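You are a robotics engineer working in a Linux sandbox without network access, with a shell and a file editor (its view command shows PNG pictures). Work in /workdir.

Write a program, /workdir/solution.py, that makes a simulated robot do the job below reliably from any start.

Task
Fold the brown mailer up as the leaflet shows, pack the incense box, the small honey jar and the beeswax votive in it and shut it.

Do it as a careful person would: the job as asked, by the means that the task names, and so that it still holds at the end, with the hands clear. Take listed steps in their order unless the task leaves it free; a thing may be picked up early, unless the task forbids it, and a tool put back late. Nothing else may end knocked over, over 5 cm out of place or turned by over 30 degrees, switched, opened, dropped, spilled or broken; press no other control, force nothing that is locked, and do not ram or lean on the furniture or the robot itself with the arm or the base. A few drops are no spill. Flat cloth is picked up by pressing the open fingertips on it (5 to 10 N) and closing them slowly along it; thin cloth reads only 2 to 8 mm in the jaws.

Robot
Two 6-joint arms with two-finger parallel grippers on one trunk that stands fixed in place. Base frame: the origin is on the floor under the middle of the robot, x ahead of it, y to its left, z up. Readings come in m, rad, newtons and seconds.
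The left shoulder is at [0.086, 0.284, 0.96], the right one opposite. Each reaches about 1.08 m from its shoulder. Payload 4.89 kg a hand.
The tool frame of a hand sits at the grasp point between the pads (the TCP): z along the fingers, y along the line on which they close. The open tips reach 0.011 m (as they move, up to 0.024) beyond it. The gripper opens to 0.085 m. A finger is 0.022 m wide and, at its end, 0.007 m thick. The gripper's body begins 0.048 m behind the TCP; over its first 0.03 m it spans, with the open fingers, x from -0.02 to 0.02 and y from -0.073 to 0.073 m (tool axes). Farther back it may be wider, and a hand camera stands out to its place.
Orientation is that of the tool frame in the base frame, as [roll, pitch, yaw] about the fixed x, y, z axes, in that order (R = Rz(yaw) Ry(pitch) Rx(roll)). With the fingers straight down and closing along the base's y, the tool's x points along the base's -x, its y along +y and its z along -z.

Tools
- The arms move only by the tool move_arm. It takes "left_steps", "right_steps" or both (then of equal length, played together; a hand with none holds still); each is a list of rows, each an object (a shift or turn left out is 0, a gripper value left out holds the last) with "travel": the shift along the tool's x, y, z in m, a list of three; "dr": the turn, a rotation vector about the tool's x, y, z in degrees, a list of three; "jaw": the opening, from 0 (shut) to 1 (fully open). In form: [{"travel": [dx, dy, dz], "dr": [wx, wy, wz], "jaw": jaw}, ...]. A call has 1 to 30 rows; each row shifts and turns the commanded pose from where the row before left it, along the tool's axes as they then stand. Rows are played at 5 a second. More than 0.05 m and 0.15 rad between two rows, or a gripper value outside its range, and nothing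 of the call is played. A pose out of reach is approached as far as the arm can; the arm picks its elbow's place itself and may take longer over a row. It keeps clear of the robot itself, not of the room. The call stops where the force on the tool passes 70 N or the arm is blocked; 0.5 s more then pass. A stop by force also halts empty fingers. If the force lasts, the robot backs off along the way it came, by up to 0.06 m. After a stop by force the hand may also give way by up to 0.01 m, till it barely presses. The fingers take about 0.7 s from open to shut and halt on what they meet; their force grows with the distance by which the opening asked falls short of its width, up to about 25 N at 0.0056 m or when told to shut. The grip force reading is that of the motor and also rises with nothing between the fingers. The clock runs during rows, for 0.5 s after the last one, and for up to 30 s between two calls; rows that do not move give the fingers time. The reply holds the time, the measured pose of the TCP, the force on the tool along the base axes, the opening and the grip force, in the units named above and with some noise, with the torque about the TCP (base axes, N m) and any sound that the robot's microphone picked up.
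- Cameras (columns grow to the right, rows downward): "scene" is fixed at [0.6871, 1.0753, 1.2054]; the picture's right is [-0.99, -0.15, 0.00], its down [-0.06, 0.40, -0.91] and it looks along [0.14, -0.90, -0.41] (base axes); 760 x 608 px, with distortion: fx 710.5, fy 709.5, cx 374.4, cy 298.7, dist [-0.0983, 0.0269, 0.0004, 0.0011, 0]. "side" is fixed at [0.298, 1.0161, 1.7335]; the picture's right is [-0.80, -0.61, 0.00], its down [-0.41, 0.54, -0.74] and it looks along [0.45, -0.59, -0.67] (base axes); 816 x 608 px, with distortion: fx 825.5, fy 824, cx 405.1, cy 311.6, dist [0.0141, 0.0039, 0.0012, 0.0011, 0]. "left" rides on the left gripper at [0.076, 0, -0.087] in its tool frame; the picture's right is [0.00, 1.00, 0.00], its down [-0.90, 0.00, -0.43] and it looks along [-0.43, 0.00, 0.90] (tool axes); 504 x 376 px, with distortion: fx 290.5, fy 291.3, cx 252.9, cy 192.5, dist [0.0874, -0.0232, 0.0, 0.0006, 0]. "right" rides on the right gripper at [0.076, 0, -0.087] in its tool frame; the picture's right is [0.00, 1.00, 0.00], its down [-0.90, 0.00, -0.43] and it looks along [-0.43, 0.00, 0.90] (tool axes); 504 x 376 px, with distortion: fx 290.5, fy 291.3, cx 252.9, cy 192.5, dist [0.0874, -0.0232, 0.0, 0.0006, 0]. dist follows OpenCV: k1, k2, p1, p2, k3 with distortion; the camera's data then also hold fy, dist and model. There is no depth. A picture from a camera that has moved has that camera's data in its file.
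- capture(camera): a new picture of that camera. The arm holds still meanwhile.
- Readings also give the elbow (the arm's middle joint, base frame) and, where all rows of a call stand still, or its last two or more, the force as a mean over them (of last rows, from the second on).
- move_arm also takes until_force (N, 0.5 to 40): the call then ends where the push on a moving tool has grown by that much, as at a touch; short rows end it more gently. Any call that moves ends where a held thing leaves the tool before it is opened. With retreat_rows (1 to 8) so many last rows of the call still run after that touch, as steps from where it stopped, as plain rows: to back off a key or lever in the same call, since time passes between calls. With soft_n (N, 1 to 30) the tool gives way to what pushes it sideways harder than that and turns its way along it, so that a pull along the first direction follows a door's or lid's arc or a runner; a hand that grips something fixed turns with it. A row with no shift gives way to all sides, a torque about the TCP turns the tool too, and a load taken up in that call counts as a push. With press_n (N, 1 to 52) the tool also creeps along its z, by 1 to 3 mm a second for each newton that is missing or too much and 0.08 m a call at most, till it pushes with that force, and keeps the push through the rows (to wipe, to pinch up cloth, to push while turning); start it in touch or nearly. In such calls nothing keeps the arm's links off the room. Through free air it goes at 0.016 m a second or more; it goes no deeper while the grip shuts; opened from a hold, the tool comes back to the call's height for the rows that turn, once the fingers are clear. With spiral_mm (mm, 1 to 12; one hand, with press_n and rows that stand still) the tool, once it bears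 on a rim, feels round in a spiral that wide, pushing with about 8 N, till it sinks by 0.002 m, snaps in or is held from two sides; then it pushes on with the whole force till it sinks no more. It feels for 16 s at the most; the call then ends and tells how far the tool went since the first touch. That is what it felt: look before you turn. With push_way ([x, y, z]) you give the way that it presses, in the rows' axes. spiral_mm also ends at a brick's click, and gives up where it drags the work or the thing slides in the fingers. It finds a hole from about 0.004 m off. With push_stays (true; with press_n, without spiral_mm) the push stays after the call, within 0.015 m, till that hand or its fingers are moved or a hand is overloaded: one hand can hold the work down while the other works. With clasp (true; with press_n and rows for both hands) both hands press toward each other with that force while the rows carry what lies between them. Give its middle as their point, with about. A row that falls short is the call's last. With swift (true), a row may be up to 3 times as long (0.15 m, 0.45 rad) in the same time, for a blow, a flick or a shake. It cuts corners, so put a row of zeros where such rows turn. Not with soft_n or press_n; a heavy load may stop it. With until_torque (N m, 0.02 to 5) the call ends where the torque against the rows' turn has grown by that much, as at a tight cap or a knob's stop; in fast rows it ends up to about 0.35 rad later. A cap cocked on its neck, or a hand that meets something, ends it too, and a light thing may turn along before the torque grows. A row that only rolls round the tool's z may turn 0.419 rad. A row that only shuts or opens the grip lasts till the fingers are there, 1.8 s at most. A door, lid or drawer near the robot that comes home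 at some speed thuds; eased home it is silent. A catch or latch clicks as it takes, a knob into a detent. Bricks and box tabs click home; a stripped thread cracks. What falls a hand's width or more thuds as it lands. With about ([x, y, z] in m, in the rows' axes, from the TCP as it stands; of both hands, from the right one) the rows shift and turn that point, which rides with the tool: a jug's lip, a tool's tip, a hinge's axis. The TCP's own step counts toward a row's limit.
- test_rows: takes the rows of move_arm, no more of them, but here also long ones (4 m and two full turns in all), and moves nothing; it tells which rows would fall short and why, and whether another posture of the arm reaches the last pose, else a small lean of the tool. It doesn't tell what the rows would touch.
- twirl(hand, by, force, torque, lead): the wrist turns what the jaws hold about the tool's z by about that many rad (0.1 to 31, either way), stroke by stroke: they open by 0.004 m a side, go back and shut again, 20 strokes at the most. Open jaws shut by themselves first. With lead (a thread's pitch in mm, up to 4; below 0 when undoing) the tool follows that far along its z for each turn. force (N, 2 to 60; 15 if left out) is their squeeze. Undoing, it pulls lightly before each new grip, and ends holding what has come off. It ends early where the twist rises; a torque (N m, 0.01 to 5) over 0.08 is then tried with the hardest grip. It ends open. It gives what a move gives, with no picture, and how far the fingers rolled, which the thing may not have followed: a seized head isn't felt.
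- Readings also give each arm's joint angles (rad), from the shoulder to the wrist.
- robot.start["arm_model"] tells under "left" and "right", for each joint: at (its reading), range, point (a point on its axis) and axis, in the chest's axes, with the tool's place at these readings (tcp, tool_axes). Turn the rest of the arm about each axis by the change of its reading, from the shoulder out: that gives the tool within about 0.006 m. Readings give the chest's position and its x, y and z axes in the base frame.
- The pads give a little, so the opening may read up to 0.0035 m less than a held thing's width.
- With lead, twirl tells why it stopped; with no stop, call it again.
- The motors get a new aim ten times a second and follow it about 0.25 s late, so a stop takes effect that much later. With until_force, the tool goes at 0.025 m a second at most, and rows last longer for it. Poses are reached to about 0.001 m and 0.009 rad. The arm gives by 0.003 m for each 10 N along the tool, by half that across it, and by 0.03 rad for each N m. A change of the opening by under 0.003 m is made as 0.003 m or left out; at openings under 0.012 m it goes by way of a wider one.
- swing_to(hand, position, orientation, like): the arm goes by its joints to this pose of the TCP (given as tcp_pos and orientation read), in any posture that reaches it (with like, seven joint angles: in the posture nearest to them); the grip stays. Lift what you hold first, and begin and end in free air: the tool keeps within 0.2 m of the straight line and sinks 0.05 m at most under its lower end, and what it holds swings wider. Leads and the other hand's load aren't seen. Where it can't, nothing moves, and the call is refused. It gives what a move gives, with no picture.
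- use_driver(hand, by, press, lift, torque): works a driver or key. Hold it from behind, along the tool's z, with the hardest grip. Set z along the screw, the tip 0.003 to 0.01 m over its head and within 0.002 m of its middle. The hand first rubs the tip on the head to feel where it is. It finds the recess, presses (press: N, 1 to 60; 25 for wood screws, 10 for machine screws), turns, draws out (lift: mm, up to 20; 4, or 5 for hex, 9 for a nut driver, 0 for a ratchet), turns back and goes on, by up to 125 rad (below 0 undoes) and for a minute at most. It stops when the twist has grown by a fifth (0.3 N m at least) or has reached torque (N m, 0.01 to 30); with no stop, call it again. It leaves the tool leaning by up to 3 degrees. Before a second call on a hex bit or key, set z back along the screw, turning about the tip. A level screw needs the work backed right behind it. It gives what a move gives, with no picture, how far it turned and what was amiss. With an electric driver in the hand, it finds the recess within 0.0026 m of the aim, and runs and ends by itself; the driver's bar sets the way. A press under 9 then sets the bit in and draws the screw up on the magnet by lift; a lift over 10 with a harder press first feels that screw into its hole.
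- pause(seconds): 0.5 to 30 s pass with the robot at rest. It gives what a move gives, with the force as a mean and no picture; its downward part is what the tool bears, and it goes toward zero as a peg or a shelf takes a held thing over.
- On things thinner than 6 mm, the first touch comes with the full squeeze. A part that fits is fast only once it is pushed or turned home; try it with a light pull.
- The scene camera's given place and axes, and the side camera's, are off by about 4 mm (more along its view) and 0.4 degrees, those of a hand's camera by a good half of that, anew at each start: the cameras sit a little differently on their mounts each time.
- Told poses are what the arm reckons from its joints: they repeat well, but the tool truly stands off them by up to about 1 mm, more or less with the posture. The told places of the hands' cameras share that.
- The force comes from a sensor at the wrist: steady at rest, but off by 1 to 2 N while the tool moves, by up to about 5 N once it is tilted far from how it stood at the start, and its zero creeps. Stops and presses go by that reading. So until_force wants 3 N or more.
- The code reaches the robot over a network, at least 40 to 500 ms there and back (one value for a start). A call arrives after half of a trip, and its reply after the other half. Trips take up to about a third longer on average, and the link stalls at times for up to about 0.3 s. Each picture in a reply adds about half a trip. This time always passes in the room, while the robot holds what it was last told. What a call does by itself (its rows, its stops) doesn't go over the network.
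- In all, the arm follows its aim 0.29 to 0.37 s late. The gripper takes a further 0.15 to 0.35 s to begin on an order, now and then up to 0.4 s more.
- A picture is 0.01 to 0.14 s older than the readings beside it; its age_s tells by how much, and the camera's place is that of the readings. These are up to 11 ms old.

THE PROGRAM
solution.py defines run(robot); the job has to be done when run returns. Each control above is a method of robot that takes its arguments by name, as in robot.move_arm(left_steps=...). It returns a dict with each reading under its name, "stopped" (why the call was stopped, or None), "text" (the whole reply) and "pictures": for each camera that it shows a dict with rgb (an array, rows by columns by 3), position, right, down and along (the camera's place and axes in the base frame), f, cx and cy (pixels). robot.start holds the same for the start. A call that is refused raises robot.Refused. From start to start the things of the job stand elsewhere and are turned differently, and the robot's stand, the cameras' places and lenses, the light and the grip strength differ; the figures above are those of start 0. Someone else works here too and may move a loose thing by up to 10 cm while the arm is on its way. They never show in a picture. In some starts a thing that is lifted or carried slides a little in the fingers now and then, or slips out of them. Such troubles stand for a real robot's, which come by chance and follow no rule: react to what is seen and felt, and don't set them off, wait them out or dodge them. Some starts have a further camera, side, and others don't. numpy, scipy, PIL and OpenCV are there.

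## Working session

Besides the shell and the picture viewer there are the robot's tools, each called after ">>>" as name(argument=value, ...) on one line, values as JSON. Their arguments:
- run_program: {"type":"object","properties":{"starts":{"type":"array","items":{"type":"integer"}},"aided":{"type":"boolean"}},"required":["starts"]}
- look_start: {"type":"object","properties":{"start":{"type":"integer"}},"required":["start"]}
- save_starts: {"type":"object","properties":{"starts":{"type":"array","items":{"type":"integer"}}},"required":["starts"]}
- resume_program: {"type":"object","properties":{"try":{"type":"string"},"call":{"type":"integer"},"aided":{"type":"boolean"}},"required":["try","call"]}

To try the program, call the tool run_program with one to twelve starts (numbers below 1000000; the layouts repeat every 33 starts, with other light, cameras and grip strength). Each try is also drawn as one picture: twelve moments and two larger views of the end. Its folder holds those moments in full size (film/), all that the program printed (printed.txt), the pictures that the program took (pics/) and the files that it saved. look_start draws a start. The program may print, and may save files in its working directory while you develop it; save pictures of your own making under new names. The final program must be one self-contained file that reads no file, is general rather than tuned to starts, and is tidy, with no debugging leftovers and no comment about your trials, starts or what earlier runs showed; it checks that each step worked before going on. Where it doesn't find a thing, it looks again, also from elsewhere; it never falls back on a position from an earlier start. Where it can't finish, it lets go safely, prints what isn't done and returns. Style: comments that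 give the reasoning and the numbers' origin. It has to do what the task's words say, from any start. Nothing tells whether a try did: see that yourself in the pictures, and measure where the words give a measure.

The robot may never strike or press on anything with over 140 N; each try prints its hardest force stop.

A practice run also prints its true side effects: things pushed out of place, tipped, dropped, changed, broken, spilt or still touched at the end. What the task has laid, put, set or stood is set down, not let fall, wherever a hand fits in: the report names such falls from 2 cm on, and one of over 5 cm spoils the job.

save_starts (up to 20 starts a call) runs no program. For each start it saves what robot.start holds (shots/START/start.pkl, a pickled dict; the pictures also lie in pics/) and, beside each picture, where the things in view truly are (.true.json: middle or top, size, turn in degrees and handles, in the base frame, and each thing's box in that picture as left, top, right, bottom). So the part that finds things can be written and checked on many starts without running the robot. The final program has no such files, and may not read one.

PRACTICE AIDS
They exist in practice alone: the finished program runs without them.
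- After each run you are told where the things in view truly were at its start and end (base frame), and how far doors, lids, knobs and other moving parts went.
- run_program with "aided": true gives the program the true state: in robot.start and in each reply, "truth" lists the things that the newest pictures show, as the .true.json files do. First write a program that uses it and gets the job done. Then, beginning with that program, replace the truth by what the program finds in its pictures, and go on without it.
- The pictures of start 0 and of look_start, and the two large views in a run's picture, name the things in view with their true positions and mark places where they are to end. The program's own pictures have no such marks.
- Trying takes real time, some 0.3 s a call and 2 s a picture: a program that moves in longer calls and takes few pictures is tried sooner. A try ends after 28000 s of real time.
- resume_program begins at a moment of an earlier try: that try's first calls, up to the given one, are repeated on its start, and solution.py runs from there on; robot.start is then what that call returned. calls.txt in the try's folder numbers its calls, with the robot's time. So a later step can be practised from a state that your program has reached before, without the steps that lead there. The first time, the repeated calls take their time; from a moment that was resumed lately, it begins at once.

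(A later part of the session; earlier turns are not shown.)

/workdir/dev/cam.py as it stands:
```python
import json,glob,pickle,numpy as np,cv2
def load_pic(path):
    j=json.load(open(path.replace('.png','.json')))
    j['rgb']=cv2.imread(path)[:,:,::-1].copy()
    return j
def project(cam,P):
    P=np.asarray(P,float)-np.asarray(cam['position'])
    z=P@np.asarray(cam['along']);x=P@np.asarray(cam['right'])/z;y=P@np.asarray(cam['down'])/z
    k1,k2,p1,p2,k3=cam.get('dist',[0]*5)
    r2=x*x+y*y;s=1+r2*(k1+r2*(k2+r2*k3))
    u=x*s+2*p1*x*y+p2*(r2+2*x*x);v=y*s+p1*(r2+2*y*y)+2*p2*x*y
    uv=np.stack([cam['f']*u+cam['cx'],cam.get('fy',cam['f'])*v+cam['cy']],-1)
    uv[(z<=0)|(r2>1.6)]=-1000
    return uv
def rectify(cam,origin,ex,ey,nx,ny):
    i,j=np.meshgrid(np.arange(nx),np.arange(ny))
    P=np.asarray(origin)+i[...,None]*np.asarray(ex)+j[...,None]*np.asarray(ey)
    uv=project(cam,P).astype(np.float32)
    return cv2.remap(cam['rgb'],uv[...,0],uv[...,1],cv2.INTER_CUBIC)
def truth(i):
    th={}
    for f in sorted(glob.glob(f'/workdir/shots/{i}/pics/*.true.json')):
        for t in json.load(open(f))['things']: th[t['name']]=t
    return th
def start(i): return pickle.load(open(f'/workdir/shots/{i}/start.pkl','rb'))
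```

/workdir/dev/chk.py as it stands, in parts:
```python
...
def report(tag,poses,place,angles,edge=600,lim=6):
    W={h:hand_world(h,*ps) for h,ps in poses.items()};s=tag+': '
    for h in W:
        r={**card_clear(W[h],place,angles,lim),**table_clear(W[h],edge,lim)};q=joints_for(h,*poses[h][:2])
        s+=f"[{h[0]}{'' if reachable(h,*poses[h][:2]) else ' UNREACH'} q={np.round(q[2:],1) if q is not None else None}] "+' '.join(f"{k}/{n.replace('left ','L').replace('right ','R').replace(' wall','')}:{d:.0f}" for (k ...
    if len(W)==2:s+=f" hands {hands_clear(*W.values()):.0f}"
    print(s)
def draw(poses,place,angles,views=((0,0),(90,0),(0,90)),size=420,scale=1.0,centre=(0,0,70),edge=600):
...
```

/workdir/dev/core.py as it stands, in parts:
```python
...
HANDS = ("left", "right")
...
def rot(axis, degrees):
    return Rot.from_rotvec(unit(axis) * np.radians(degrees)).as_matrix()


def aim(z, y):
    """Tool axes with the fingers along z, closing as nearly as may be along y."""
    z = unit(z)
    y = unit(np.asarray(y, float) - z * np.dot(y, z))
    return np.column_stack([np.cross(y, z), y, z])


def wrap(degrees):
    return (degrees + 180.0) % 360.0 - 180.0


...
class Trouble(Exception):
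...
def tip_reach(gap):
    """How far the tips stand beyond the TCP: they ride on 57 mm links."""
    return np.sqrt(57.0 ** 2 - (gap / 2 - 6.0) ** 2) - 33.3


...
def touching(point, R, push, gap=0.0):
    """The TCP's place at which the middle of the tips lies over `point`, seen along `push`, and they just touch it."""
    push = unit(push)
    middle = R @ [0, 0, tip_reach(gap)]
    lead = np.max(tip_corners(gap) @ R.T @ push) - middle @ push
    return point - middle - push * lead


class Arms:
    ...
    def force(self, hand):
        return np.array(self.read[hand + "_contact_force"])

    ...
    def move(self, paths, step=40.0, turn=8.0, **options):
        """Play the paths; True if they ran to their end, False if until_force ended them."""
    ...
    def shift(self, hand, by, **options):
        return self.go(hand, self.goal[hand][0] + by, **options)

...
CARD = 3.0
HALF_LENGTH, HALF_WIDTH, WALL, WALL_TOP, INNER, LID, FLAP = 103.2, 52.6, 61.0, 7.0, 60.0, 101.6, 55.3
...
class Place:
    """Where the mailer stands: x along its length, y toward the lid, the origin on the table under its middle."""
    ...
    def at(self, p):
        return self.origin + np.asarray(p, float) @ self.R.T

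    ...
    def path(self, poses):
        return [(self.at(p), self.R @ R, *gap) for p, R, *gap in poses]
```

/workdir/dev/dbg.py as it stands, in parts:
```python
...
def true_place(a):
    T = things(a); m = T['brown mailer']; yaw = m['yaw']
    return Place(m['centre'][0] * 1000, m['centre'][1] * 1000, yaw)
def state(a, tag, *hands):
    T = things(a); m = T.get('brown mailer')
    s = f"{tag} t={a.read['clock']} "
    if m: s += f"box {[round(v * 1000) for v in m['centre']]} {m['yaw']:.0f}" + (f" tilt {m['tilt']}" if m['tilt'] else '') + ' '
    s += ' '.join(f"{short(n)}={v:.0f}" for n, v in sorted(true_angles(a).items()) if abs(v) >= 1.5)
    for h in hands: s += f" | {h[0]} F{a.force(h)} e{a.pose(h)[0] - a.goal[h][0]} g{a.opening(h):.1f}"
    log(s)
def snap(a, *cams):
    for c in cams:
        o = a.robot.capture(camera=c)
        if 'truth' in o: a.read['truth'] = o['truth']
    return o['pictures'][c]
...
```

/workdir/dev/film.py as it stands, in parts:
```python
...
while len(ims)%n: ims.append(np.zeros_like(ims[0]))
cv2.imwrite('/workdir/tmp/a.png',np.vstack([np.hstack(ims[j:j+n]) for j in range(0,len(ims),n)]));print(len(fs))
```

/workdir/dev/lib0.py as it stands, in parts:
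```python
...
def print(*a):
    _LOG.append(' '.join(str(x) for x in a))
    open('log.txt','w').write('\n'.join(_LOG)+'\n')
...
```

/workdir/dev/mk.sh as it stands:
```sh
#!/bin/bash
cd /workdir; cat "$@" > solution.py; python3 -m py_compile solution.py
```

View /workdir/start0/pics/000_scene.png

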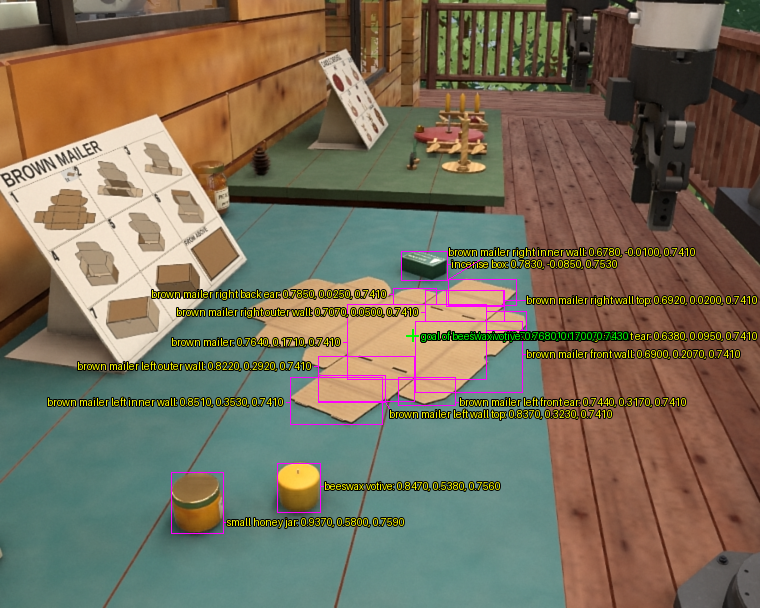

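```bash
cd /workdir; ls tmp runs pics | head -100; cat shots/0/pics/000_scene.true.json | head -c 3500
```

```text
pics:

runs:
003_start0
004_start29
005_start29
006_start26
006_start28
006_start29
007_start29
008_start29
009_start29
010_start26
010_start28
010_start29

tmp:
a.png
b.png
geo.py
m0.png
m1.png
m2.png
t1.py
t2.py
t3.py
{"time_s": 0.0, "things": [{"name": "brown mailer", "centre": [0.764, 0.171, 0.741], "size": [0.206, 0.105, 0.003], "yaw": -115.0, "tilt": 0, "foot_top_z": [0.74, 0.743], "box": [347, 304, 486, 379]}, {"name": "incense box", "centre": [0.783, -0.085, 0.753], "size": [0.07, 0.042, 0.026], "yaw": -32.0, "tilt": 0, "foot_top_z": [0.74, 0.766], "box": [401, 251, 447, 280]}, {"name": "brown mailer inside", "top": [0.768, 0.17, 0.743], "size": [0.162, 0.078], "yaw": -115.0}, {"name": "small honey jar", "centre": [0.937, 0.58, 0.759], "size": [0.046, 0.046, 0.038], "yaw": -38.0, "tilt": 0, "foot_top_z": [0.74, 0.778], "box": [171, 472, 223, 533]}, {"name": "beeswax votive", "centre": [0.847, 0.538, 0.756], "size": [0.042, 0.042, 0.033], "yaw": -171.0, "tilt": 0, "foot_top_z": [0.74, 0.773], "box": [277, 463, 320, 512]}, {"name": "brown mailer left front ear", "centre": [0.744, 0.317, 0.741], "handles": [[0.755, 0.331, 0.741]], "moves": "turns", "axis": [0.9, -0.43, 0.0], "pivot": [0.732, 0.297, 0.741], "now": -0.0, "shut_open": [90.0, 0.0], "box": [398, 377, 455, 405]}, {"name": "brown mailer front wall", "centre": [0.69, 0.207, 0.741], "moves": "turns", "axis": [0.43, 0.9, 0.0], "pivot": [0.717, 0.194, 0.741], "now": -0.0, "shut_open": [90.0, 0.0], "box": [415, 321, 522, 392]}, {"name": "brown mailer right inner wall", "centre": [0.678, -0.01, 0.741], "handles": [[0.668, -0.03, 0.741]], "moves": "turns", "axis": [-0.9, 0.43, 0.0], "pivot": [0.691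, 0.017, 0.741], "now": 0.0, "shut_open": [90.0, 0.0], "box": [448, 279, 516, 305]}, {"name": "brown mailer right wall top", "centre": [0.692, 0.02, 0.741], "moves": "turns", "axis": [-0.9, 0.43, 0.0], "pivot": [0.694, 0.023, 0.741], "now": 0.0, "shut_open": [90.0, 0.0], "box": [446, 290, 503, 306]}, {"name": "brown mailer right front ear", "centre": [0.638, 0.095, 0.741], "handles": [[0.634, 0.078, 0.741]], "moves": "turns", "axis": [-0.9, 0.43, 0.0], "pivot": [0.646, 0.117, 0.741], "now": -0.0, "shut_open": [90.0, 0.0], "box": [486, 311, 526, 330]}, {"name": "brown mailer right outer wall", "centre": [0.707, 0.05, 0.741], "moves": "turns", "axis": [-0.9, 0.43, 0.0], "pivot": [0.72, 0.078, 0.741], "now": -0.0, "shut_open": [90.0, 0.0], "box": [425, 290, 504, 321]}, {"name": "brown mailer left outer wall", "centre": [0.822, 0.292, 0.741], "moves": "turns", "axis": [0.9, -0.43, 0.0], "pivot": [0.809, 0.264, 0.741], "now": -0.0, "shut_open": [90.0, 0.0], "box": [318, 356, 414, 401]}, {"name": "brown mailer left wall top", "centre": [0.837, 0.323, 0.741], "moves": "turns", "axis": [0.9, -0.43, 0.0], "pivot": [0.835, 0.32, 0.741], "now": 0.0, "shut_open": [90.0, 0.0], "box": [318, 375, 385, 402]}, {"name": "brown mailer right back ear", "centre": [0.785, 0.025, 0.741], "handles": [[0.774, 0.011, 0.741]], "moves": "turns", "axis": [-0.9, 0.43, 0.0], "pivot": [0.797, 0.045, 0.741], "now": 0.0, "shut_open": [90.0, 0.0], "box": [393, 288, 436, 304]}, {"name": "brown mailer left inner wall", "centre": [0.851, 0.353, 0.741], "handles": [[0.86, 0.373, 0.741]], "moves": "turns", "axis": [0.9, -0.43, 0.0], "pivot": [0.838, 0.326, 0.741], "now": 0.0, "shut_open": [90.0, 0.0], "box": [290, 377, 382, 424]}]}
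```

View /workdir/start0/pics/000_side.png

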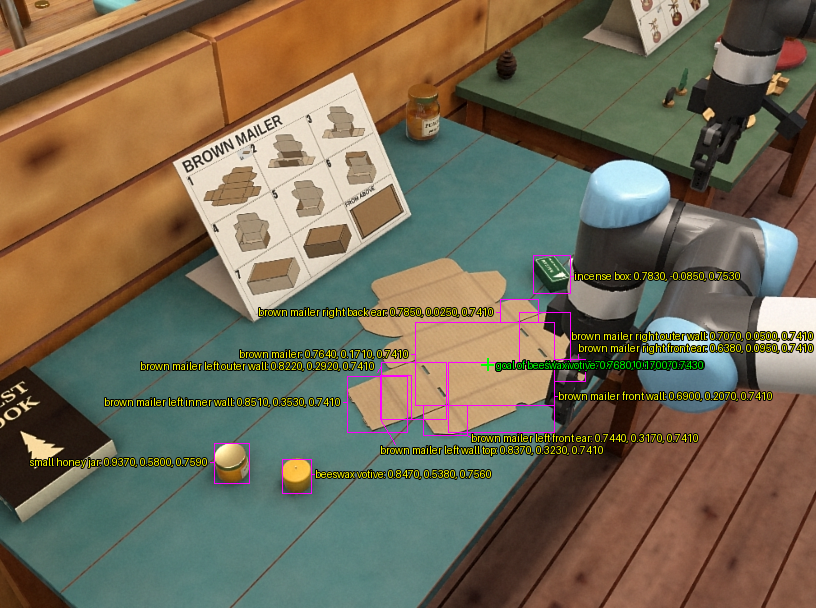

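```bash
cd /workdir; cat > tmp/edge.py <<'E'
import sys;sys.path.insert(0,'dev')
from cam import *
res={}
for i in range(33):
    out=[]
    for c in ('left','right','scene','side'):
        fs=glob.glob(f'shots/{i}/pics/*_{c}.png')
        if not fs:continue
        cam=load_pic(fs[0])
        im=rectify(cam,[0.5,-0.9,0.74],[0.001,0,0],[0,0.005,0],200,360).astype(float)
        g=(im[...,1]+im[...,2])/2-im[...,0];ok=im.sum(2)>0
        teal=(g>15)&ok;red=(g<-8)&ok
        pts=[]
        for r in range(360):
            t=np.flatnonzero(teal[r])
            if len(t)>25 and t[0]>12 and teal[r,t[0]:t[0]+12].all() and red[r,t[0]-12:t[0]-4].all():pts.append((-900+5*r,500+t[0]-0.5))
        if len(pts)>15:
            p=np.array(pts);w=np.ones(len(p),bool)
            w=abs(p[:,1]-np.median(p[:,1]))<15
            for k in range(4):
                co=np.polyfit(p[w,0],p[w,1],1);w=abs(np.polyval(co,p[:,0])-p[:,1])<[8,4,3,2][k]
                if w.sum()<5:break
            out.append(f"{c[:2]} {co[1]:.0f} {np.degrees(co[0]):.1f}° n{w.sum()}")
            if c in('left','right'):res.setdefault(i,[]).append(p[w])
    T=truth(i);m=T['brown mailer']
    print(i,[round(v*1000) for v in m['centre'][:2]],m['yaw'],' | '.join(out))
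E
python3 tmp/edge.py
```

```text
0 [764, 171] -115.0 sc 591 0.3° n197
1 [719, 200] -97.0 si 598 0.0° n16
2 [803, 332] -137.0 
3 [751, 258] -100.0 sc 573 -0.4° n73 | si 601 -0.1° n182
4 [761, 202] -89.0 le 594 0.1° n53 | sc 596 0.1° n234 | si 602 -0.2° n119
5 [775, 97] -112.0 sc 596 -0.0° n204 | si 112 56.5° n9
6 [837, 289] 105.0 sc 594 0.1° n144
7 [757, 182] -92.0 sc 601 0.0° n130 | si 554 -0.0° n8
8 [734, 228] -56.0 si 597 -0.1° n53
9 [768, 264] -116.0 si 601 0.3° n210
10 [759, 183] -77.0 si 604 -0.0° n55
11 [772, 211] -88.0 si 592 -0.1° n120
12 [805, 223] -70.0 ri 588 -0.3° n16 | sc 601 0.1° n130 | si 597 -0.0° n72
13 [703, 104] -103.0 le 600 -0.2° n98 | ri 594 -0.3° n43 | sc 605 0.6° n123 | si 603 -0.1° n134
14 [785, 332] 150.0 le 581 -0.4° n65 | sc 598 -0.1° n133
15 [778, 237] -119.0 si 593 -0.2° n79
16 [842, 251] 88.0 le 602 -0.2° n27 | si 602 -0.0° n46
17 [767, 232] -101.0 sc 599 -0.0° n224 | si 592 -0.0° n203
18 [746, 275] -121.0 si 599 -0.2° n60
19 [740, 198] -103.0 sc 574 0.2° n177 | si 602 -0.2° n88
20 [750, 199] -101.0 sc 593 0.1° n26 | si 598 0.0° n89
21 [749, 180] -120.0 ri 597 0.3° n67 | sc 574 -0.5° n158 | si 597 0.1° n160
22 [737, 138] -99.0 si 598 -0.1° n132
23 [743, 298] 28.0 sc 579 -0.6° n46 | si 603 -0.2° n131
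24 [793, 216] -87.0 sc 558 0.4° n148 | si 598 -0.0° n199
25 [765, 251] -107.0 
26 [769, 119] -82.0 le 594 -0.0° n27 | sc 562 -0.0° n224 | si 596 0.1° n59
27 [720, -338] -72.0 sc 589 -0.0° n106 | si 590 -0.1° n101
28 [787, 137] -88.0 sc 585 -0.7° n21 | si 597 0.1° n130
29 [728, 150] -87.0 sc 587 0.3° n126 | si 595 0.2° n133
30 [710, 189] -98.0 sc 587 -0.7° n70 | si 598 0.0° n125
31 [787, 230] -85.0 sc 598 -0.6° n208 | si 604 4.8° n41
32 [790, 190] -90.0 sc 604 0.2° n192 | si 601 0.0° n120
```

```bash
cd /workdir; cat > dev/job.py <<'E'


# ---------------------------------------------------------------- the job
DOWN = aim(-Z, Y)
GIVE = 2.4   # N that the arm pushes for each mm that it is sent past a touch


def leaning(toward, degrees, R=DOWN):
    """The hand R with its back end leant over by so much toward a level direction."""
    return rot(np.cross(Z, toward), degrees) @ R


class Job:
    def __init__(self, robot):
        self.a = Arms(robot)
        self.table = 740.0
        self.edge = 598.0
        self.place = None

    def side_of(self, hand):
        """+1 if that arm is on the side of the mailer's +x."""
        return 1 if (self.place.R[1, 0] > 0) == (hand == "left") else -1

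    def travel(self, targets, height):
        """Up to that height over the table, across and down again; targets is {hand: (place, axes, gap)}."""
        a, paths = self.a, {}
        for h, (p, R, gap) in targets.items():
            p0, R0 = a.goal[h]
            z = self.table + height
            paths[h] = [(np.r_[p0[:2], max(p0[2], z)], R0), (np.r_[p[:2], max(p[2], z)], R, gap), (p, R)]
        a.move(paths)

    def aside(self, *hands, height=250):
        self.travel({h: (np.array([520.0, 400.0 if h == "left" else -400.0, self.table + height]), DOWN, None) for h in hands}, height)

    def press(self, spots, force, height=60):
        """Set shut fingertips on the card; spots is {hand: (point, axes)}."""
        a = self.a
        touch = {h: (touching(p, R, -Z), R) for h, (p, R) in spots.items()}
        self.travel({h: (p + Z * 8, R, 0.0) for h, (p, R) in touch.items()}, height)
        self.bear(touch, force)

    def bear(self, touch, force):
        a = self.a
        zero = {h: a.force(h)[2] for h in touch}
        a.move({h: [(p - Z * 2, R)] for h, (p, R) in touch.items()}, step=4)
        for _ in range(4):
            short = {h: force - (a.force(h)[2] - zero[h]) for h in touch}
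            if all(s < 0.15 * force for s in short.values()):
                return
            a.move({h: [(a.goal[h][0] - Z * min(s / GIVE, 4 if s > force - 2 else 12), a.goal[h][1])] for h, s in short.items()}, step=4)
        raise Trouble("the fingertips found nothing to press on")

    def lift(self, *hands, by=40):
        a = self.a
        goals = {h: [(a.pose(h)[0] + Z * 3, a.goal[h][1]), (a.pose(h)[0] + Z * by, a.goal[h][1])] for h in hands}
        for _ in range(3):
            try:
                a.move(goals)
                return
            except Slip:
                pass

    def slide(self, hand, spot, by):
        self.press({hand: (self.place.at(spot), DOWN)}, 12)
        self.a.shift(hand, np.r_[by, 0.0], step=15)
        self.lift(hand)

    def swivel(self, pivot, to, degrees, radius=120.0):
        """Two fingertips on the flat card turn it about its point `pivot`, which they take to `to`."""
        a = self.a
        start = self.place.at(pivot)

        def spots(k):
            turn = rot(Z, degrees * (k - 0.5))
            middle = start + np.r_[to - start[:2], 0.0] * k
            return {h: (middle + turn @ Y * s * radius, turn @ DOWN) for h, s in zip(HANDS, (1, -1))}
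        self.press(spots(0), 12)
        sunk = {h: a.goal[h][0] - spots(0)[h][0] for h in HANDS}
        ks = np.linspace(0, 1, 2 + int(abs(degrees) / 5))[1:]
        a.move({h: [(spots(k)[h][0] + sunk[h], spots(k)[h][1]) for k in ks] for h in HANDS}, step=15)
        self.lift(*HANDS)


def back_wall_path(x):
    """Shut fingers that lift the overhanging flap's edge, then bear on the lid and lay the back wall over."""
    hinge = np.array([x, HALF_WIDTH, CARD / 2])
    full = WALL + LID + FLAP

    def pose(fold, radius, slope):
        along, out = rot(X, fold) @ Y, rot(X, fold) @ -Z
        R = aim(-(rot(X, slope) @ Y), X)
        return touching(hinge + along * radius + out * CARD / 2, R, -out), R
    return pose
E
cat > tmp/t4.py <<'E'
exec(open('dev/core.py').read());exec(open('dev/chk.py').read());exec(open('dev/job.py').read())
np.set_printoptions(precision=1,suppress=True)
for y0 in (-100,0,100,150):
  for d in (-45,-35,0,35,45):
    t=rot(Z,d);c=np.array([728,y0,767.])
    ps={h:(c+t@Y*s*120,t@DOWN,0) for h,s in zip(HANDS,(1,-1))}
    report(f'{y0} {d}',ps,Place(728,y0,0,700),{})
E
python3 tmp/t4.py
python3 - <<'E'
import sys;sys.path.insert(0,'dev')
from cam import *
for i in range(33):
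    T=truth(i);print(i,' '.join(f"{k.split()[-1]}{[round(v*1000) for v in T[k]['centre'][:2]]}{T[k]['yaw']:.0f}" for k in('brown mailer','incense box','small honey jar','beeswax votive') if k in T))
E
```

```text
-100 -45: [l q=[ 0.7  1.9  1.6 -0.4]] f+/table:4 f-/table:4 [r q=[1.8 2.4 1.6 1. ]] f+/table:4 f-/table:4  hands 110
-100 -35: [l q=[ 0.9  2.   1.6 -0.2]] f+/table:4 f-/table:4 [r q=[1.7 2.4 1.6 0.8]] f+/table:4 f-/table:4  hands 110
-100 0: [l q=[1.2 2.1 1.6 0.4]] f+/table:4 f-/table:4 [r q=[1.5 2.3 1.6 0.1]] f+/table:4 f-/table:4  hands 110
-100 35: [l q=[1.4 2.2 1.6 1. ]] f+/table:4 f-/table:4 [r q=[ 1.3  2.2  1.6 -0.5]] f+/table:4 f-/table:4  hands 110
-100 45: [l q=[1.4 2.2 1.6 1.2]] f+/table:4 f-/table:4 [r q=[ 1.2  2.1  1.6 -0.7]] f+/table:4 f-/table:4  hands 107
0 -45: [l q=[ 1.   2.   1.6 -0.5]] f+/table:4 f-/table:4 [r q=[1.6 2.3 1.6 1.1]] f+/table:4 f-/table:4  hands 110
0 -35: [l q=[ 1.1  2.1  1.6 -0.4]] f+/table:4 f-/table:4 [r q=[1.6 2.3 1.6 0.9]] f+/table:4 f-/table:4  hands 110
0 0: [l q=[1.4 2.2 1.6 0.2]] f+/table:4 f-/table:4 [r q=[1.4 2.2 1.6 0.2]] f+/table:4 f-/table:4  hands 110
0 35: [l q=[1.6 2.3 1.6 0.9]] f+/table:4 f-/table:4 [r q=[ 1.1  2.1  1.6 -0.4]] f+/table:4 f-/table:4  hands 110
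0 45: [l q=[1.6 2.3 1.6 1.1]] f+/table:4 f-/table:4 [r q=[ 1.   2.   1.6 -0.5]] f+/table:4 f-/table:4  hands 110
100 -45: [l q=[ 1.2  2.1  1.6 -0.7]] f+/table:4 f-/table:4 [r q=[1.4 2.2 1.6 1.2]] f+/table:4 f-/table:4  hands 107
100 -35: [l q=[ 1.3  2.2  1.6 -0.5]] f+/table:4 f-/table:4 [r q=[1.4 2.2 1.6 1. ]] f+/table:4 f-/table:4  hands 110
100 0: [l q=[1.5 2.3 1.6 0.1]] f+/table:4 f-/table:4 [r q=[1.2 2.1 1.6 0.4]] f+/table:4 f-/table:4  hands 110
100 35: [l q=[1.7 2.4 1.6 0.8]] f+/table:4 f-/table:4 [r q=[ 0.9  2.   1.6 -0.2]] f+/table:4 f-/table:4  hands 110
100 45: [l q=[1.8 2.4 1.6 1. ]] f+/table:4 f-/table:4 [r q=[ 0.7  1.9  1.6 -0.4]] f+/table:4 f-/table:4  hands 110
150 -45: [l q=[ 1.2  2.1  1.6 -0.7]] f+/table:4 f-/table:4 [r q=[1.3 2.2 1.6 1.3]] f+/table:4 f-/table:4  hands 97
150 -35: [l q=[ 1.3  2.2  1.6 -0.6]] f+/table:4 f-/table:4 [r q=[1.3 2.2 1.6 1.1]] f+/table:4 f-/table:4  hands 110
150 0: [l q=[1.6 2.3 1.6 0. ]] f+/table:4 f-/table:4 [r q=[1.1 2.1 1.6 0.4]] f+/table:4 f-/table:4  hands 110
150 35: [l q=[1.8 2.4 1.6 0.7]] f+/table:4 f-/table:4 [r q=[ 0.7  1.9  1.6 -0.2]] f+/table:4 f-/table:4  hands 110
150 45: [l q=[1.8 2.4 1.6 0.9]] f+/table:4 f-/table:4 [r q=[ 0.5  1.8  1.6 -0.4]] f+/table:4 f-/table:4  hands 110
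0 mailer[764, 171]-115 box[783, -85]-32 jar[937, 580]-38 votive[847, 538]-171
1 mailer[719, 200]-97 box[959, -3]-94 jar[903, 407]67 votive[815, 566]-101
2 mailer[803, 332]-137 box[907, -18]-122 jar[883, 607]157 votive[701, 505]-46
3 mailer[751, 258]-100 box[817, -125]-23 jar[861, 470]47 votive[936, 481]3
4 mailer[761, 202]-89 box[916, -22]-90 jar[856, 552]-1 votive[893, 413]29
5 mailer[775, 97]-112 box[795, -171]106 jar[869, 425]-9 votive[992, 347]-151
6 mailer[837, 289]105 box[947, 9]-36 jar[989, 561]111 votive[699, 605]-123
7 mailer[757, 182]-92 box[918, -83]-110 jar[835, 632]112 votive[772, 501]96
8 mailer[734, 228]-56 box[797, -97]124 jar[871, 457]40 votive[868, 591]-170
9 mailer[768, 264]-116 box[943, -101]73 jar[744, 605]-161 votive[916, 564]44
10 mailer[759, 183]-77 box[911, -86]54 jar[1006, 472]-72 votive[900, 545]-18
11 mailer[772, 211]-88 box[995, -9]0 jar[776, 538]58 votive[885, 550]175
12 mailer[805, 223]-70 box[896, -135]-26 jar[806, 544]115 votive[915, 471]-76
13 mailer[703, 104]-103 box[795, -184]128 jar[866, 457]-13 votive[921, 298]-118
14 mailer[785, 332]150 box[824, -1]41 jar[738, 680]114 votive[792, 557]-158
15 mailer[778, 237]-119 box[792, -20]0 jar[708, 645]-1 votive[878, 674]75
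16 mailer[842, 251]88 box[714, -174]-66 jar[924, 436]-161 votive[735, 456]-122
17 mailer[767, 232]-101 box[854, -2]-98 jar[1052, 387]44 votive[916, 421]-16
18 mailer[746, 275]-121 box[757, 39]-100 jar[875, 505]15 votive[942, 403]141
19 mailer[740, 198]-103 box[997, -84]-165 jar[932, 451]112 votive[830, 466]-23
20 mailer[750, 199]-101 box[980, -60]139 jar[868, 521]-58 votive[770, 487]117
21 mailer[749, 180]-120 box[890, -88]156 jar[856, 482]-172 votive[958, 389]40
22 mailer[737, 138]-99 box[881, -240]138 jar[808, 530]-22 votive[895, 427]-6
23 mailer[743, 298]28 box[836, -54]160 jar[886, 632]40 votive[747, 628]-155
24 mailer[793, 216]-87 box[924, -79]-105 jar[880, 431]56 votive[693, 542]-10
25 mailer[765, 251]-107 box[907, -84]-4 jar[992, 580]75 votive[920, 402]-57
26 mailer[769, 119]-82 box[815, -222]121 jar[672, 429]-15 votive[901, 370]-37
27 mailer[720, -338]-72 box[946, -573]-157 jar[782, -25]51 votive[920, -62]9
28 mailer[787, 137]-88 box[989, -180]166 jar[848, 467]-32 votive[920, 359]-38
29 mailer[728, 150]-87 box[858, -131]-126 jar[1014, 314]-75 votive[815, 362]113
30 mailer[710, 189]-98 box[801, -47]104 jar[830, 468]76 votive[916, 475]-43
31 mailer[787, 230]-85 box[1007, -16]12 jar[802, 518]128 votive[908, 428]-30
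32 mailer[790, 190]-90 box[918, -47]-60 jar[952, 426]144 votive[800, 494]73
```

```bash
cd /workdir; python3 - <<'E'
s=open('dev/job.py').read()
s=s[:s.index('def back_wall_path')]
s+='''def sweep(hinge, flat, knots, step=7.0):
    """Poses of shut fingers that push a panel round a level crease; `flat` is the way in which the panel lay.

    Each knot holds the panel's angle, the tips' distance from the crease along the panel and off its mid-plane, and the
    slope of the hand, counted like the angle.
    """
    axis, poses = np.cross(flat, Z), []
    for a, b in zip(knots, knots[1:]):
        count = int(np.ceil(max(abs(b[0] - a[0]) / step, 1)))
        for fold, radius, off, slope in np.linspace(a, b, count + 1)[bool(poses):]:
            R = aim(-(rot(axis, slope) @ flat), -axis)
            poses.append((hinge + rot(axis, fold) @ (flat * radius - Z * off) - R[:, 2] * tip_reach(0), R, 0.0))
    return poses
'''
open('dev/job.py','w').write(s)
E
cat > tmp/t4.py <<'E'
exec(open('dev/core.py').read());exec(open('dev/chk.py').read());exec(open('dev/job.py').read())
np.set_printoptions(precision=1,suppress=True)
P=Place(753,100,90)
K=[(-3,211,18,30),(30,204,12.5,30),(65,200,10,30),(100,85,10,62),(130,80,9,80),(170,80,3,90)]
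path=P.path(sweep(np.array([20,HALF_WIDTH,1.5]),Y,K,step=17))
folds=[];
for a,b in zip(K,K[1:]):folds+=list(np.linspace(a[0],b[0],int(np.ceil(abs(b[0]-a[0])/17))+1)[bool(folds):])
Rh=leaning(Y,30,rot(Z,0)@DOWN);hold=(touching(P.at([138,-22,3]),Rh,-Z),Rh,0)
ims=[]
for f,ps in zip(folds,path):
    report(f'{f:.0f}',{'right':ps,'left':hold},P,{'back wall':f},598)
for i in(0,6,10,12):ims.append(draw({'right':path[i],'left':hold},P,{'back wall':folds[i]},views=((90,0),(0,0)),scale=0.6,size=380))
cv2.imwrite('tmp/a.png',np.vstack([np.hstack(ims[:2]),np.hstack(ims[2:])]));print(path[0][1])
E
python3 tmp/t4.py
```

```text
-3: [r q=[ 1.8  3.6  2.4 -2.5]] f+/tuck flap:-0 f-/tuck flap:-0 [l q=[ 1.5  2.2  1.1 -0.1]] f+/Router:0 f-/Router:4 f+/table:3  hands 267
14: [r q=[ 1.8  3.5  2.4 -2.5]] f+/tuck flap:-1 f-/tuck flap:-1 [l q=[ 1.5  2.2  1.1 -0.1]] f+/Router:0 f-/Router:4 f+/table:3  hands 241
30: [r q=[ 1.8  3.5  2.3 -2.5]] f+/tuck flap:-0 f-/tuck flap:-0 [l q=[ 1.5  2.2  1.1 -0.1]] f+/Router:0 f-/Router:4 f+/table:3  hands 216
42: [r q=[ 1.8  3.4  2.3 -2.6]] f+/tuck flap:-0 f-/tuck flap:-0 [l q=[ 1.5  2.2  1.1 -0.1]] f+/Router:0 f-/Router:4 f+/table:3  hands 201
53: [r q=[ 1.7  3.3  2.3 -2.6]] f+/tuck flap:0 f-/tuck flap:0 [l q=[ 1.5  2.2  1.1 -0.1]] f+/Router:0 f-/Router:4 f+/table:3  hands 179
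65: [r q=[ 1.7  3.3  2.3 -2.6]] f+/tuck flap:1 f-/tuck flap:1 [l q=[ 1.5  2.2  1.1 -0.1]] f+/Router:0 f-/Router:4 f+/table:3  hands 154
77: [r q=[ 1.6  3.   2.1 -2.6]] f+/lid:4 f+/tuck flap:1 f-/lid:4 f-/tuck flap:1 [l q=[ 1.5  2.2  1.1 -0.1]] f+/Router:0 f-/Router:4 f+/table:3  hands 131
88: [r q=[ 1.4  2.8  2.  -2.6]] f+/lid:1 f-/lid:1 [l q=[ 1.5  2.2  1.1 -0.1]] f+/Router:0 f-/Router:4 f+/table:3  hands 123
100: [r q=[ 1.3  2.6  1.8 -2.6]] f+/lid:1 f-/lid:1 [l q=[ 1.5  2.2  1.1 -0.1]] f+/Router:0 f-/Router:4 f+/table:3  hands 104
115: [r q=[ 1.1  2.3  1.8 -2.6]] f+/lid:1 f-/lid:1 [l q=[ 1.5  2.2  1.1 -0.1]] f+/Router:0 f-/Router:4 f+/table:3  hands 84
130: [r q=[ 0.9  2.1  1.7 -2.6]] f+/lid:2 f-/lid:2 [l q=[ 1.5  2.2  1.1 -0.1]] f+/Router:0 f-/Router:4 knuckle/Rlid wing:-17 f+/table:3  hands 64
143: [r q=[ 0.8  2.   1.6 -2.6]] f+/lid:1 f-/lid:1 [l q=[ 1.5  2.2  1.1 -0.1]] f+/Router:0 f-/Router:4 knuckle/Rlid wing:-8 f+/table:3  hands 50
157: [r q=[ 0.6  1.9  1.6 -2.6]] f+/lid:0 f-/lid:0 [l q=[ 1.5  2.2  1.1 -0.1]] f+/Router:0 f-/Rlid wing:6 f-/Router:4 f+/table:3  hands 43
170: [r q=[ 0.5  1.8  1.6 -2.6]] f+/lid:-0 f-/lid:-0 [l q=[ 1.5  2.2  1.1 -0.1]] f+/Router:0 f-/Rlid wing:3 f-/Router:4 f+/table:3  hands 42
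[[ 0.5 -0.   0.9]
 [-0.  -1.  -0. ]
 [ 0.9  0.  -0.5]]
```

View /workdir/tmp/a.png

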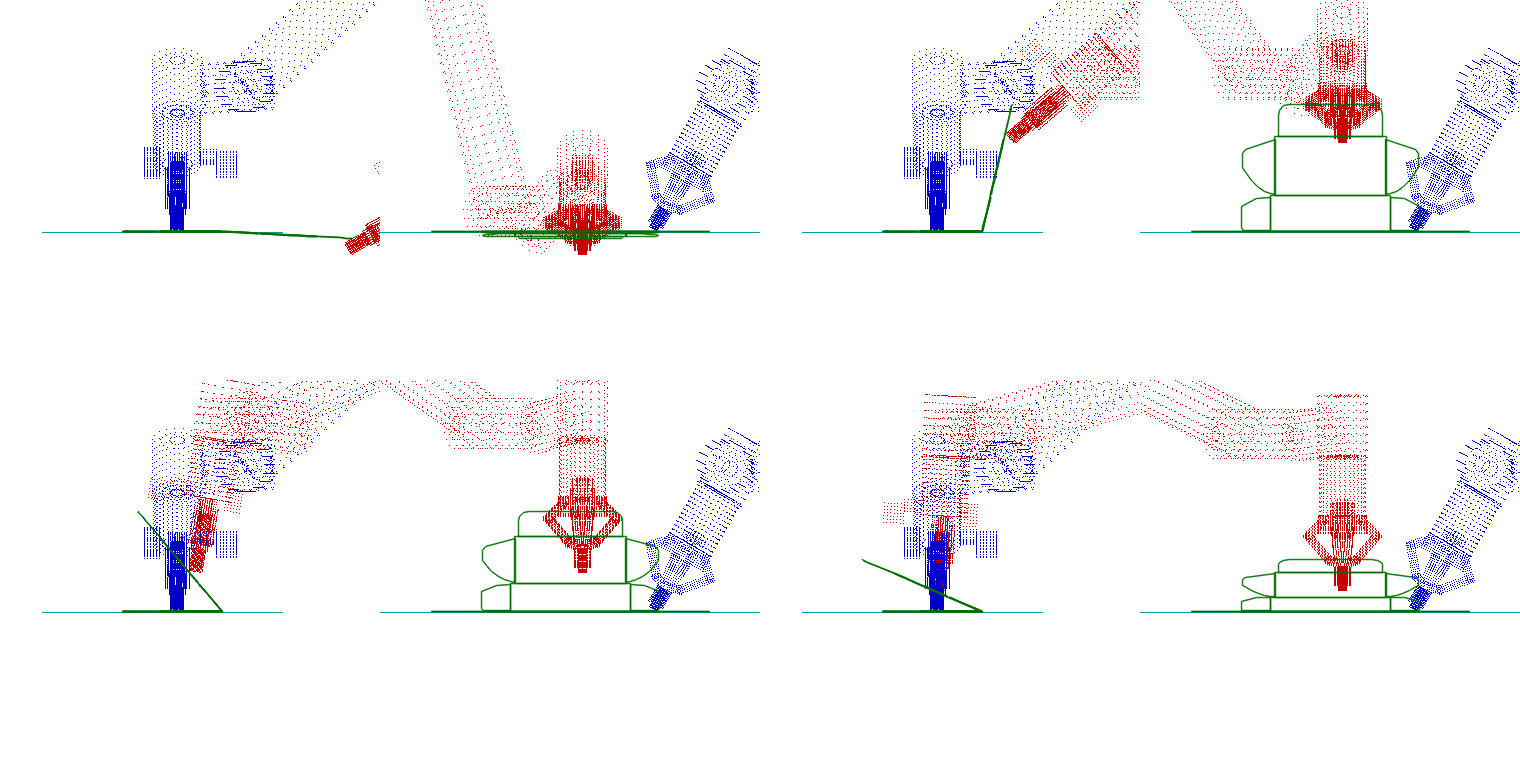

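```bash
cd /workdir; sed -i 's/R = aim(-(rot(axis, slope) @ flat), -axis)/R = aim(-(rot(axis, slope) @ flat), axis)/' dev/job.py
python3 - <<'E'
s=open('dev/job.py').read()
s=s.replace('''def leaning(toward, degrees, R=DOWN):
    """The hand R with its back end leant over by so much toward a level direction."""
    return rot(np.cross(Z, toward), degrees) @ R
''','''def leaning(toward, degrees, roll=0.0):
    """A hand that points down, its back end leant toward a level direction; unrolled, its camera is on that side."""
    axis = np.cross(Z, toward)
    return rot(axis, degrees) @ aim(-Z, -axis) @ rot(Z, roll)
''')
open('dev/job.py','w').write(s)
E
sed -i 's/Rh=leaning(Y,30,rot(Z,0)@DOWN)/Rh=leaning(Y,36)/' tmp/t4.py; python3 tmp/t4.py | cut -c1-200
cat > dev/e6.py <<'E'
def main(robot):
    j=Job(robot);a=j.a
    def look(tag,*h):
        state(a,tag,*h);j.place=true_place(a)
    look('start')
    C=np.array([0,25,3.]);goal=np.array([728,130.])
    j.aside('right')
    j.slide('left',C,goal-j.place.at(C)[:2]);look('slid')
    first=j.place.yaw
    if abs(first-88)<3:
        j.swivel(C,goal,-70);look('swivel -70')
    for k in range(3):
        d=wrap(90-j.place.yaw)
        if abs(d)<3 and k:break
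        j.swivel(C,goal,np.clip(d,-75,75));look(f'swivel {d:.0f}')
    P=j.place
    Rh=leaning(P.R@X,36)
    j.press({'left':(P.at([138,-22,3]),Rh)},25,height=100);look('held','left')
    hinge=np.array([20,HALF_WIDTH,1.5])
    K=[(-3,211,18,30),(30,204,12.5,30),(65,200,10,30),(100,85,10,62),(130,80,9,80),(150,80,6,85),(168,80,3,90)]
    p,R,_=P.path(sweep(hinge,Y,K[:2]))[0]
    j.travel({'right':(p+P.R@Y*35,R,0)},120);look('ready','left','right')
    for k in range(len(K)-1):
        a.move({'right':P.path(sweep(hinge,Y,K[k:k+2]))},step=20);look(f'fold {K[k+1]}','left','right')
    snap(a,'scene')
    a.move({'right':P.path(sweep(hinge,Y,[K[-1],K[-3],(75,80,12,45)]))},step=20);look('back','left','right')
    j.lift('left',by=10);look('free');snap(a,'scene')
E
dev/mk.sh dev/core.py dev/job.py dev/dbg.py dev/e6.py
```

```text
-3: [r q=[1.8 3.6 2.4 0.6]] f+/tuck flap:-0 f-/tuck flap:-0 [l q=[ 1.5  2.2  1.  -1.8]] f+/Router:-0 f-/Router:-0 f+/table:3 f-/table:3  hands 285
14: [r q=[1.8 3.5 2.4 0.6]] f+/tuck flap:-1 f-/tuck flap:-1 [l q=[ 1.5  2.2  1.  -1.8]] f+/Router:-0 f-/Router:-0 f+/table:3 f-/table:3  hands 265
30: [r q=[1.8 3.5 2.3 0.6]] f+/tuck flap:-0 f-/tuck flap:-0 [l q=[ 1.5  2.2  1.  -1.8]] f+/Router:-0 f-/Router:-0 f+/table:3 f-/table:3  hands 243
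42: [r q=[1.8 3.4 2.3 0.6]] f+/tuck flap:-0 f-/tuck flap:-0 [l q=[ 1.5  2.2  1.  -1.8]] f+/Router:-0 f-/Router:-0 f+/table:3 f-/table:3  hands 217
53: [r q=[1.7 3.3 2.3 0.5]] f+/tuck flap:0 f-/tuck flap:0 [l q=[ 1.5  2.2  1.  -1.8]] f+/Router:-0 f-/Router:-0 f+/table:3 f-/table:3  hands 193
65: [r q=[1.7 3.3 2.3 0.5]] f+/tuck flap:1 f-/tuck flap:1 [l q=[ 1.5  2.2  1.  -1.8]] f+/Router:-0 f-/Router:-0 f+/table:3 f-/table:3  hands 170
77: [r q=[1.6 3.  2.1 0.5]] f+/lid:4 f+/tuck flap:1 f-/lid:4 f-/tuck flap:1 [l q=[ 1.5  2.2  1.  -1.8]] f+/Router:-0 f-/Router:-0 f+/table:3 f-/table:3  hands 149
88: [r q=[1.4 2.8 2.  0.6]] f+/lid:1 f-/lid:1 [l q=[ 1.5  2.2  1.  -1.8]] f+/Router:-0 f-/Router:-0 f+/table:3 f-/table:3  hands 141
100: [r q=[1.3 2.6 1.8 0.6]] f+/lid:1 f-/lid:1 [l q=[ 1.5  2.2  1.  -1.8]] f+/Router:-0 f-/Router:-0 f+/table:3 f-/table:3  hands 117
115: [r q=[1.1 2.3 1.8 0.6]] f+/lid:1 f-/lid:1 [l q=[ 1.5  2.2  1.  -1.8]] f+/Router:-0 f-/Router:-0 f+/table:3 f-/table:3  hands 95
130: [r q=[0.9 2.1 1.7 0.5]] f+/lid:2 f-/lid:2 [l q=[ 1.5  2.2  1.  -1.8]] f+/Router:-0 f-/Router:-0 f+/table:3 f-/table:3  hands 80
143: [r q=[0.8 2.  1.6 0.5]] f+/lid:1 f-/lid:1 [l q=[ 1.5  2.2  1.  -1.8]] f+/Router:-0 f-/Router:-0 f+/table:3 f-/table:3  hands 74
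157: [r q=[0.6 1.9 1.6 0.5]] f+/lid:0 f-/lid:0 [l q=[ 1.5  2.2  1.  -1.8]] f+/Router:-0 f-/Router:-0 f+/table:3 f-/table:3  hands 72
170: [r q=[0.5 1.8 1.6 0.5]] f+/lid:-0 f-/lid:-0 [l q=[ 1.5  2.2  1.  -1.8]] f+/Rlid wing:2 f+/Router:-0 f-/Router:-0 f+/table:3 f-/table:3  hands 75
[[-0.5  0.   0.9]
 [ 0.   1.  -0. ]
 [-0.9  0.  -0.5]]
```

>>> run_program(starts=[16,6], aided=true)

```text
start 16: the program ran to its end; ended at 32 s after 15 calls; force stops 0; side effects: gift right side is still touched; picture: runs/011_start16/film.png
truly, at the start (base frame, m): brown mailer middle [0.842, 0.251, 0.741], turned 88.0 degrees; incense box middle [0.714, -0.174, 0.753], turned -66.0 degrees; brown mailer inside top [0.838, 0.251, 0.743], turned 88.0 degrees; small honey jar middle [0.924, 0.436, 0.759], turned -161.0 degrees; beeswax votive middle [0.735, 0.456, 0.756], turned -122.0 degrees; brown mailer right lid wing middle [0.682, 0.371, 0.741], turned to 0.0 degrees (shut 90.0, open 0.0); brown mailer left lid wing middle [0.674, 0.143, 0.741], turned to 0.0 degrees (shut 90.0, open 0.0); brown mailer right back ear middle [0.766, 0.377, 0.741], turned to 0.0 degrees (shut 90.0, open 0.0); brown mailer left back ear middle [0.756, 0.131, 0.741], turned to 0.0 degrees (shut 90.0, open 0.0); brown mailer tuck flap middle [0.6, 0.26, 0.741], turned to -0.0 degrees (shut 90.0, open 0.0); brown mailer right inner wall middle [0.85, 0.452, 0.741], turned to 0.0 degrees (shut 90.0, open 0.0); brown mailer right wall top middle [0.849, 0.419, 0.741], turned to 0.0 degrees (shut 90.0, open 0.0); brown mailer lid middle [0.678, 0.257, 0.741], turned to -0.0 degrees (shut 90.0, open 0.0); brown mailer left inner wall middle [0.835, 0.05, 0.741], turned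 to 0.0 degrees (shut 90.0, open 0.0); brown mailer right outer wall middle [0.848, 0.385, 0.741], turned to -0.0 degrees (shut 90.0, open 0.0); brown mailer left wall top middle [0.836, 0.083, 0.741], turned to 0.0 degrees (shut 90.0, open 0.0)
truly, at the end (base frame, m): brown mailer middle [0.757, 0.134, 0.742], turned 89.0 degrees; incense box middle [0.714, -0.174, 0.753], turned -66.0 degrees; brown mailer inside top [0.753, 0.134, 0.743], turned 89.0 degrees; small honey jar middle [0.924, 0.436, 0.759], turned -161.0 degrees; beeswax votive middle [0.735, 0.456, 0.756], turned -122.0 degrees; brown mailer right wall top middle [0.759, 0.302, 0.741], turned to 0.3 degrees (shut 90.0, open 0.0); brown mailer right outer wall middle [0.759, 0.268, 0.741], turned to -0.0 degrees (shut 90.0, open 0.0); brown mailer right inner wall middle [0.759, 0.335, 0.742], turned to 0.0 degrees (shut 90.0, open 0.0); brown mailer right front ear middle [0.84, 0.256, 0.742], turned to 0.0 degrees (shut 90.0, open 0.0); brown mailer tuck flap middle [0.515, 0.136, 0.741], turned to -0.0 degrees (shut 90.0, open 0.0); brown mailer right back ear middle [0.677, 0.258, 0.742], turned to 0.0 degrees (shut 90.0, open 0.0); brown mailer lid middle [0.593, 0.136, 0.742], turned to -0.0 degrees (shut 90.0, open 0.0); brown mailer front wall middle [0.84, 0.133, 0.741], turned to 0.0 degrees (shut 90.0, open 0.0); brown mailer right lid wing middle [0.594, 0.25, 0.742], turned to 0.0 degrees (shut 90.0, open 0.0); brown mailer back wall middle [0.674, 0.135, 0.742], turned to 0.0 degrees (shut 90.0, open 0.0); brown mailer left lid wing middle [0.591, 0.021, 0.742], turned to 0.0 degrees (shut 90.0, open 0.0)
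truly, parts that move: brown mailer right lid wing turns from 90 (shut) to 0 (open) degrees: 0 at the start, 0 to 0 on the way, 0 at the end; brown mailer left lid wing turns from 90 (shut) to 0 (open) degrees: 0 at the start, 0 to 0 on the way, 0 at the end; brown mailer right back ear turns from 90 (shut) to 0 (open) degrees: 0 at the start, 0 to 0 on the way, 0 at the end; brown mailer left back ear turns from 90 (shut) to 0 (open) degrees: 0 at the start, 0 to 0 on the way, 0 at the end; brown mailer tuck flap turns from 90 (shut) to 0 (open) degrees: -0 at the start, -0 to -0 on the way, -0 at the end; brown mailer right inner wall turns from 90 (shut) to 0 (open) degrees: 0 at the start, 0 to 0 on the way, 0 at the end; brown mailer right wall top turns from 90 (shut) to 0 (open) degrees: 0 at the start, 0 to 0.3 on the way, 0.3 at the end; brown mailer lid turns from 90 (shut) to 0 (open) degrees: -0 at the start, -0 to -0 on the way, -0 at the end

start 6: the program ran to its end; ended at 34 s after 16 calls; force stops 0; side effects: gift right side is still touched; picture: runs/011_start6/film.png
truly, at the start (base frame, m): brown mailer middle [0.837, 0.289, 0.741], turned 105.0 degrees; incense box middle [0.947, 0.009, 0.753], turned -36.0 degrees; brown mailer inside top [0.833, 0.288, 0.743], turned 105.0 degrees; small honey jar middle [0.989, 0.561, 0.759], turned 111.0 degrees; beeswax votive middle [0.699, 0.605, 0.756], turned -123.0 degrees; brown mailer left lid wing middle [0.708, 0.136, 0.741], turned to 0.0 degrees (shut 90.0, open 0.0); brown mailer tuck flap middle [0.603, 0.225, 0.741], turned to -0.0 degrees (shut 90.0, open 0.0); brown mailer lid middle [0.678, 0.246, 0.741], turned to -0.0 degrees (shut 90.0, open 0.0);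 brown mailer right lid wing middle [0.648, 0.356, 0.741], turned to 0.0 degrees (shut 90.0, open 0.0); brown mailer left back ear middle [0.79, 0.149, 0.741], turned to 0.0 degrees (shut 90.0, open 0.0); brown mailer right back ear middle [0.725, 0.386, 0.741], turned to 0.0 degrees (shut 90.0, open 0.0); brown mailer back wall middle [0.756, 0.267, 0.741], turned to -0.0 degrees (shut 90.0, open 0.0); brown mailer right inner wall middle [0.783, 0.483, 0.741], turned to 0.0 degrees (shut 90.0, open 0.0); brown mailer left wall top middle [0.881, 0.127, 0.741], turned to 0.0 degrees (shut 90.0, open 0.0); brown mailer left outer wall middle [0.872, 0.16, 0.741], turned to -0.0 degrees (shut 90.0, open 0.0); brown mailer left inner wall middle [0.89, 0.095, 0.741], turned to 0.0 degrees (shut 90.0, open 0.0)
truly, at the end (base frame, m): brown mailer middle [0.757, 0.135, 0.742], turned 92.0 degrees; incense box middle [0.947, 0.009, 0.753], turned -36.0 degrees; brown mailer inside top [0.753, 0.135, 0.743], turned 92.0 degrees; small honey jar middle [0.989, 0.561, 0.759], turned 111.0 degrees; beeswax votive middle [0.699, 0.605, 0.756], turned -123.0 degrees; brown mailer right wall top middle [0.753, 0.303, 0.741], turned to 0.3 degrees (shut 90.0, open 0.0); brown mailer right outer wall middle [0.754, 0.269, 0.741], turned to -0.0 degrees (shut 90.0, open 0.0); brown mailer right inner wall middle [0.752, 0.336, 0.742], turned to 0.0 degrees (shut 90.0, open 0.0); brown mailer right front ear middle [0.835, 0.26, 0.742], turned to 0.0 degrees (shut 90.0, open 0.0); brown mailer tuck flap middle [0.515, 0.128, 0.741], turned to -0.0 degrees (shut 90.0, open 0.0); brown mailer right back ear middle [0.672, 0.256, 0.742], turned to 0.1 degrees (shut 90.0, open 0.0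); brown mailer lid middle [0.593, 0.13, 0.742], turned to -0.0 degrees (shut 90.0, open 0.0); brown mailer front wall middle [0.84, 0.137, 0.742], turned to 0.0 degrees (shut 90.0, open 0.0); brown mailer back wall middle [0.674, 0.133, 0.742], turned to -0.0 degrees (shut 90.0, open 0.0); brown mailer right lid wing middle [0.59, 0.245, 0.742], turned to 0.1 degrees (shut 90.0, open 0.0); brown mailer left lid wing middle [0.596, 0.016, 0.742], turned to 0.0 degrees (shut 90.0, open 0.0)
truly, parts that move: brown mailer left lid wing turns from 90 (shut) to 0 (open) degrees: 0 at the start, 0 to 0.1 on the way, 0 at the end; brown mailer tuck flap turns from 90 (shut) to 0 (open) degrees: -0 at the start, -0 to -0 on the way, -0 at the end; brown mailer lid turns from 90 (shut) to 0 (open) degrees: -0 at the start, -0 to -0 on the way, -0 at the end; brown mailer right lid wing turns from 90 (shut) to 0 (open) degrees: 0 at the start, 0 to 0.1 on the way, 0.1 at the end; brown mailer left back ear turns from 90 (shut) to 0 (open) degrees: 0 at the start, 0 to 0 on the way, 0 at the end; brown mailer right back ear turns from 90 (shut) to 0 (open) degrees: 0 at the start, 0 to 0.1 on the way, 0.1 at the end; brown mailer back wall turns from 90 (shut) to 0 (open) degrees: -0 at the start, -0 to -0 on the way, -0 at the end; brown mailer right inner wall turns from 90 (shut) to 0 (open) degrees: 0 at the start, 0 to 0 on the way, 0 at the end
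```

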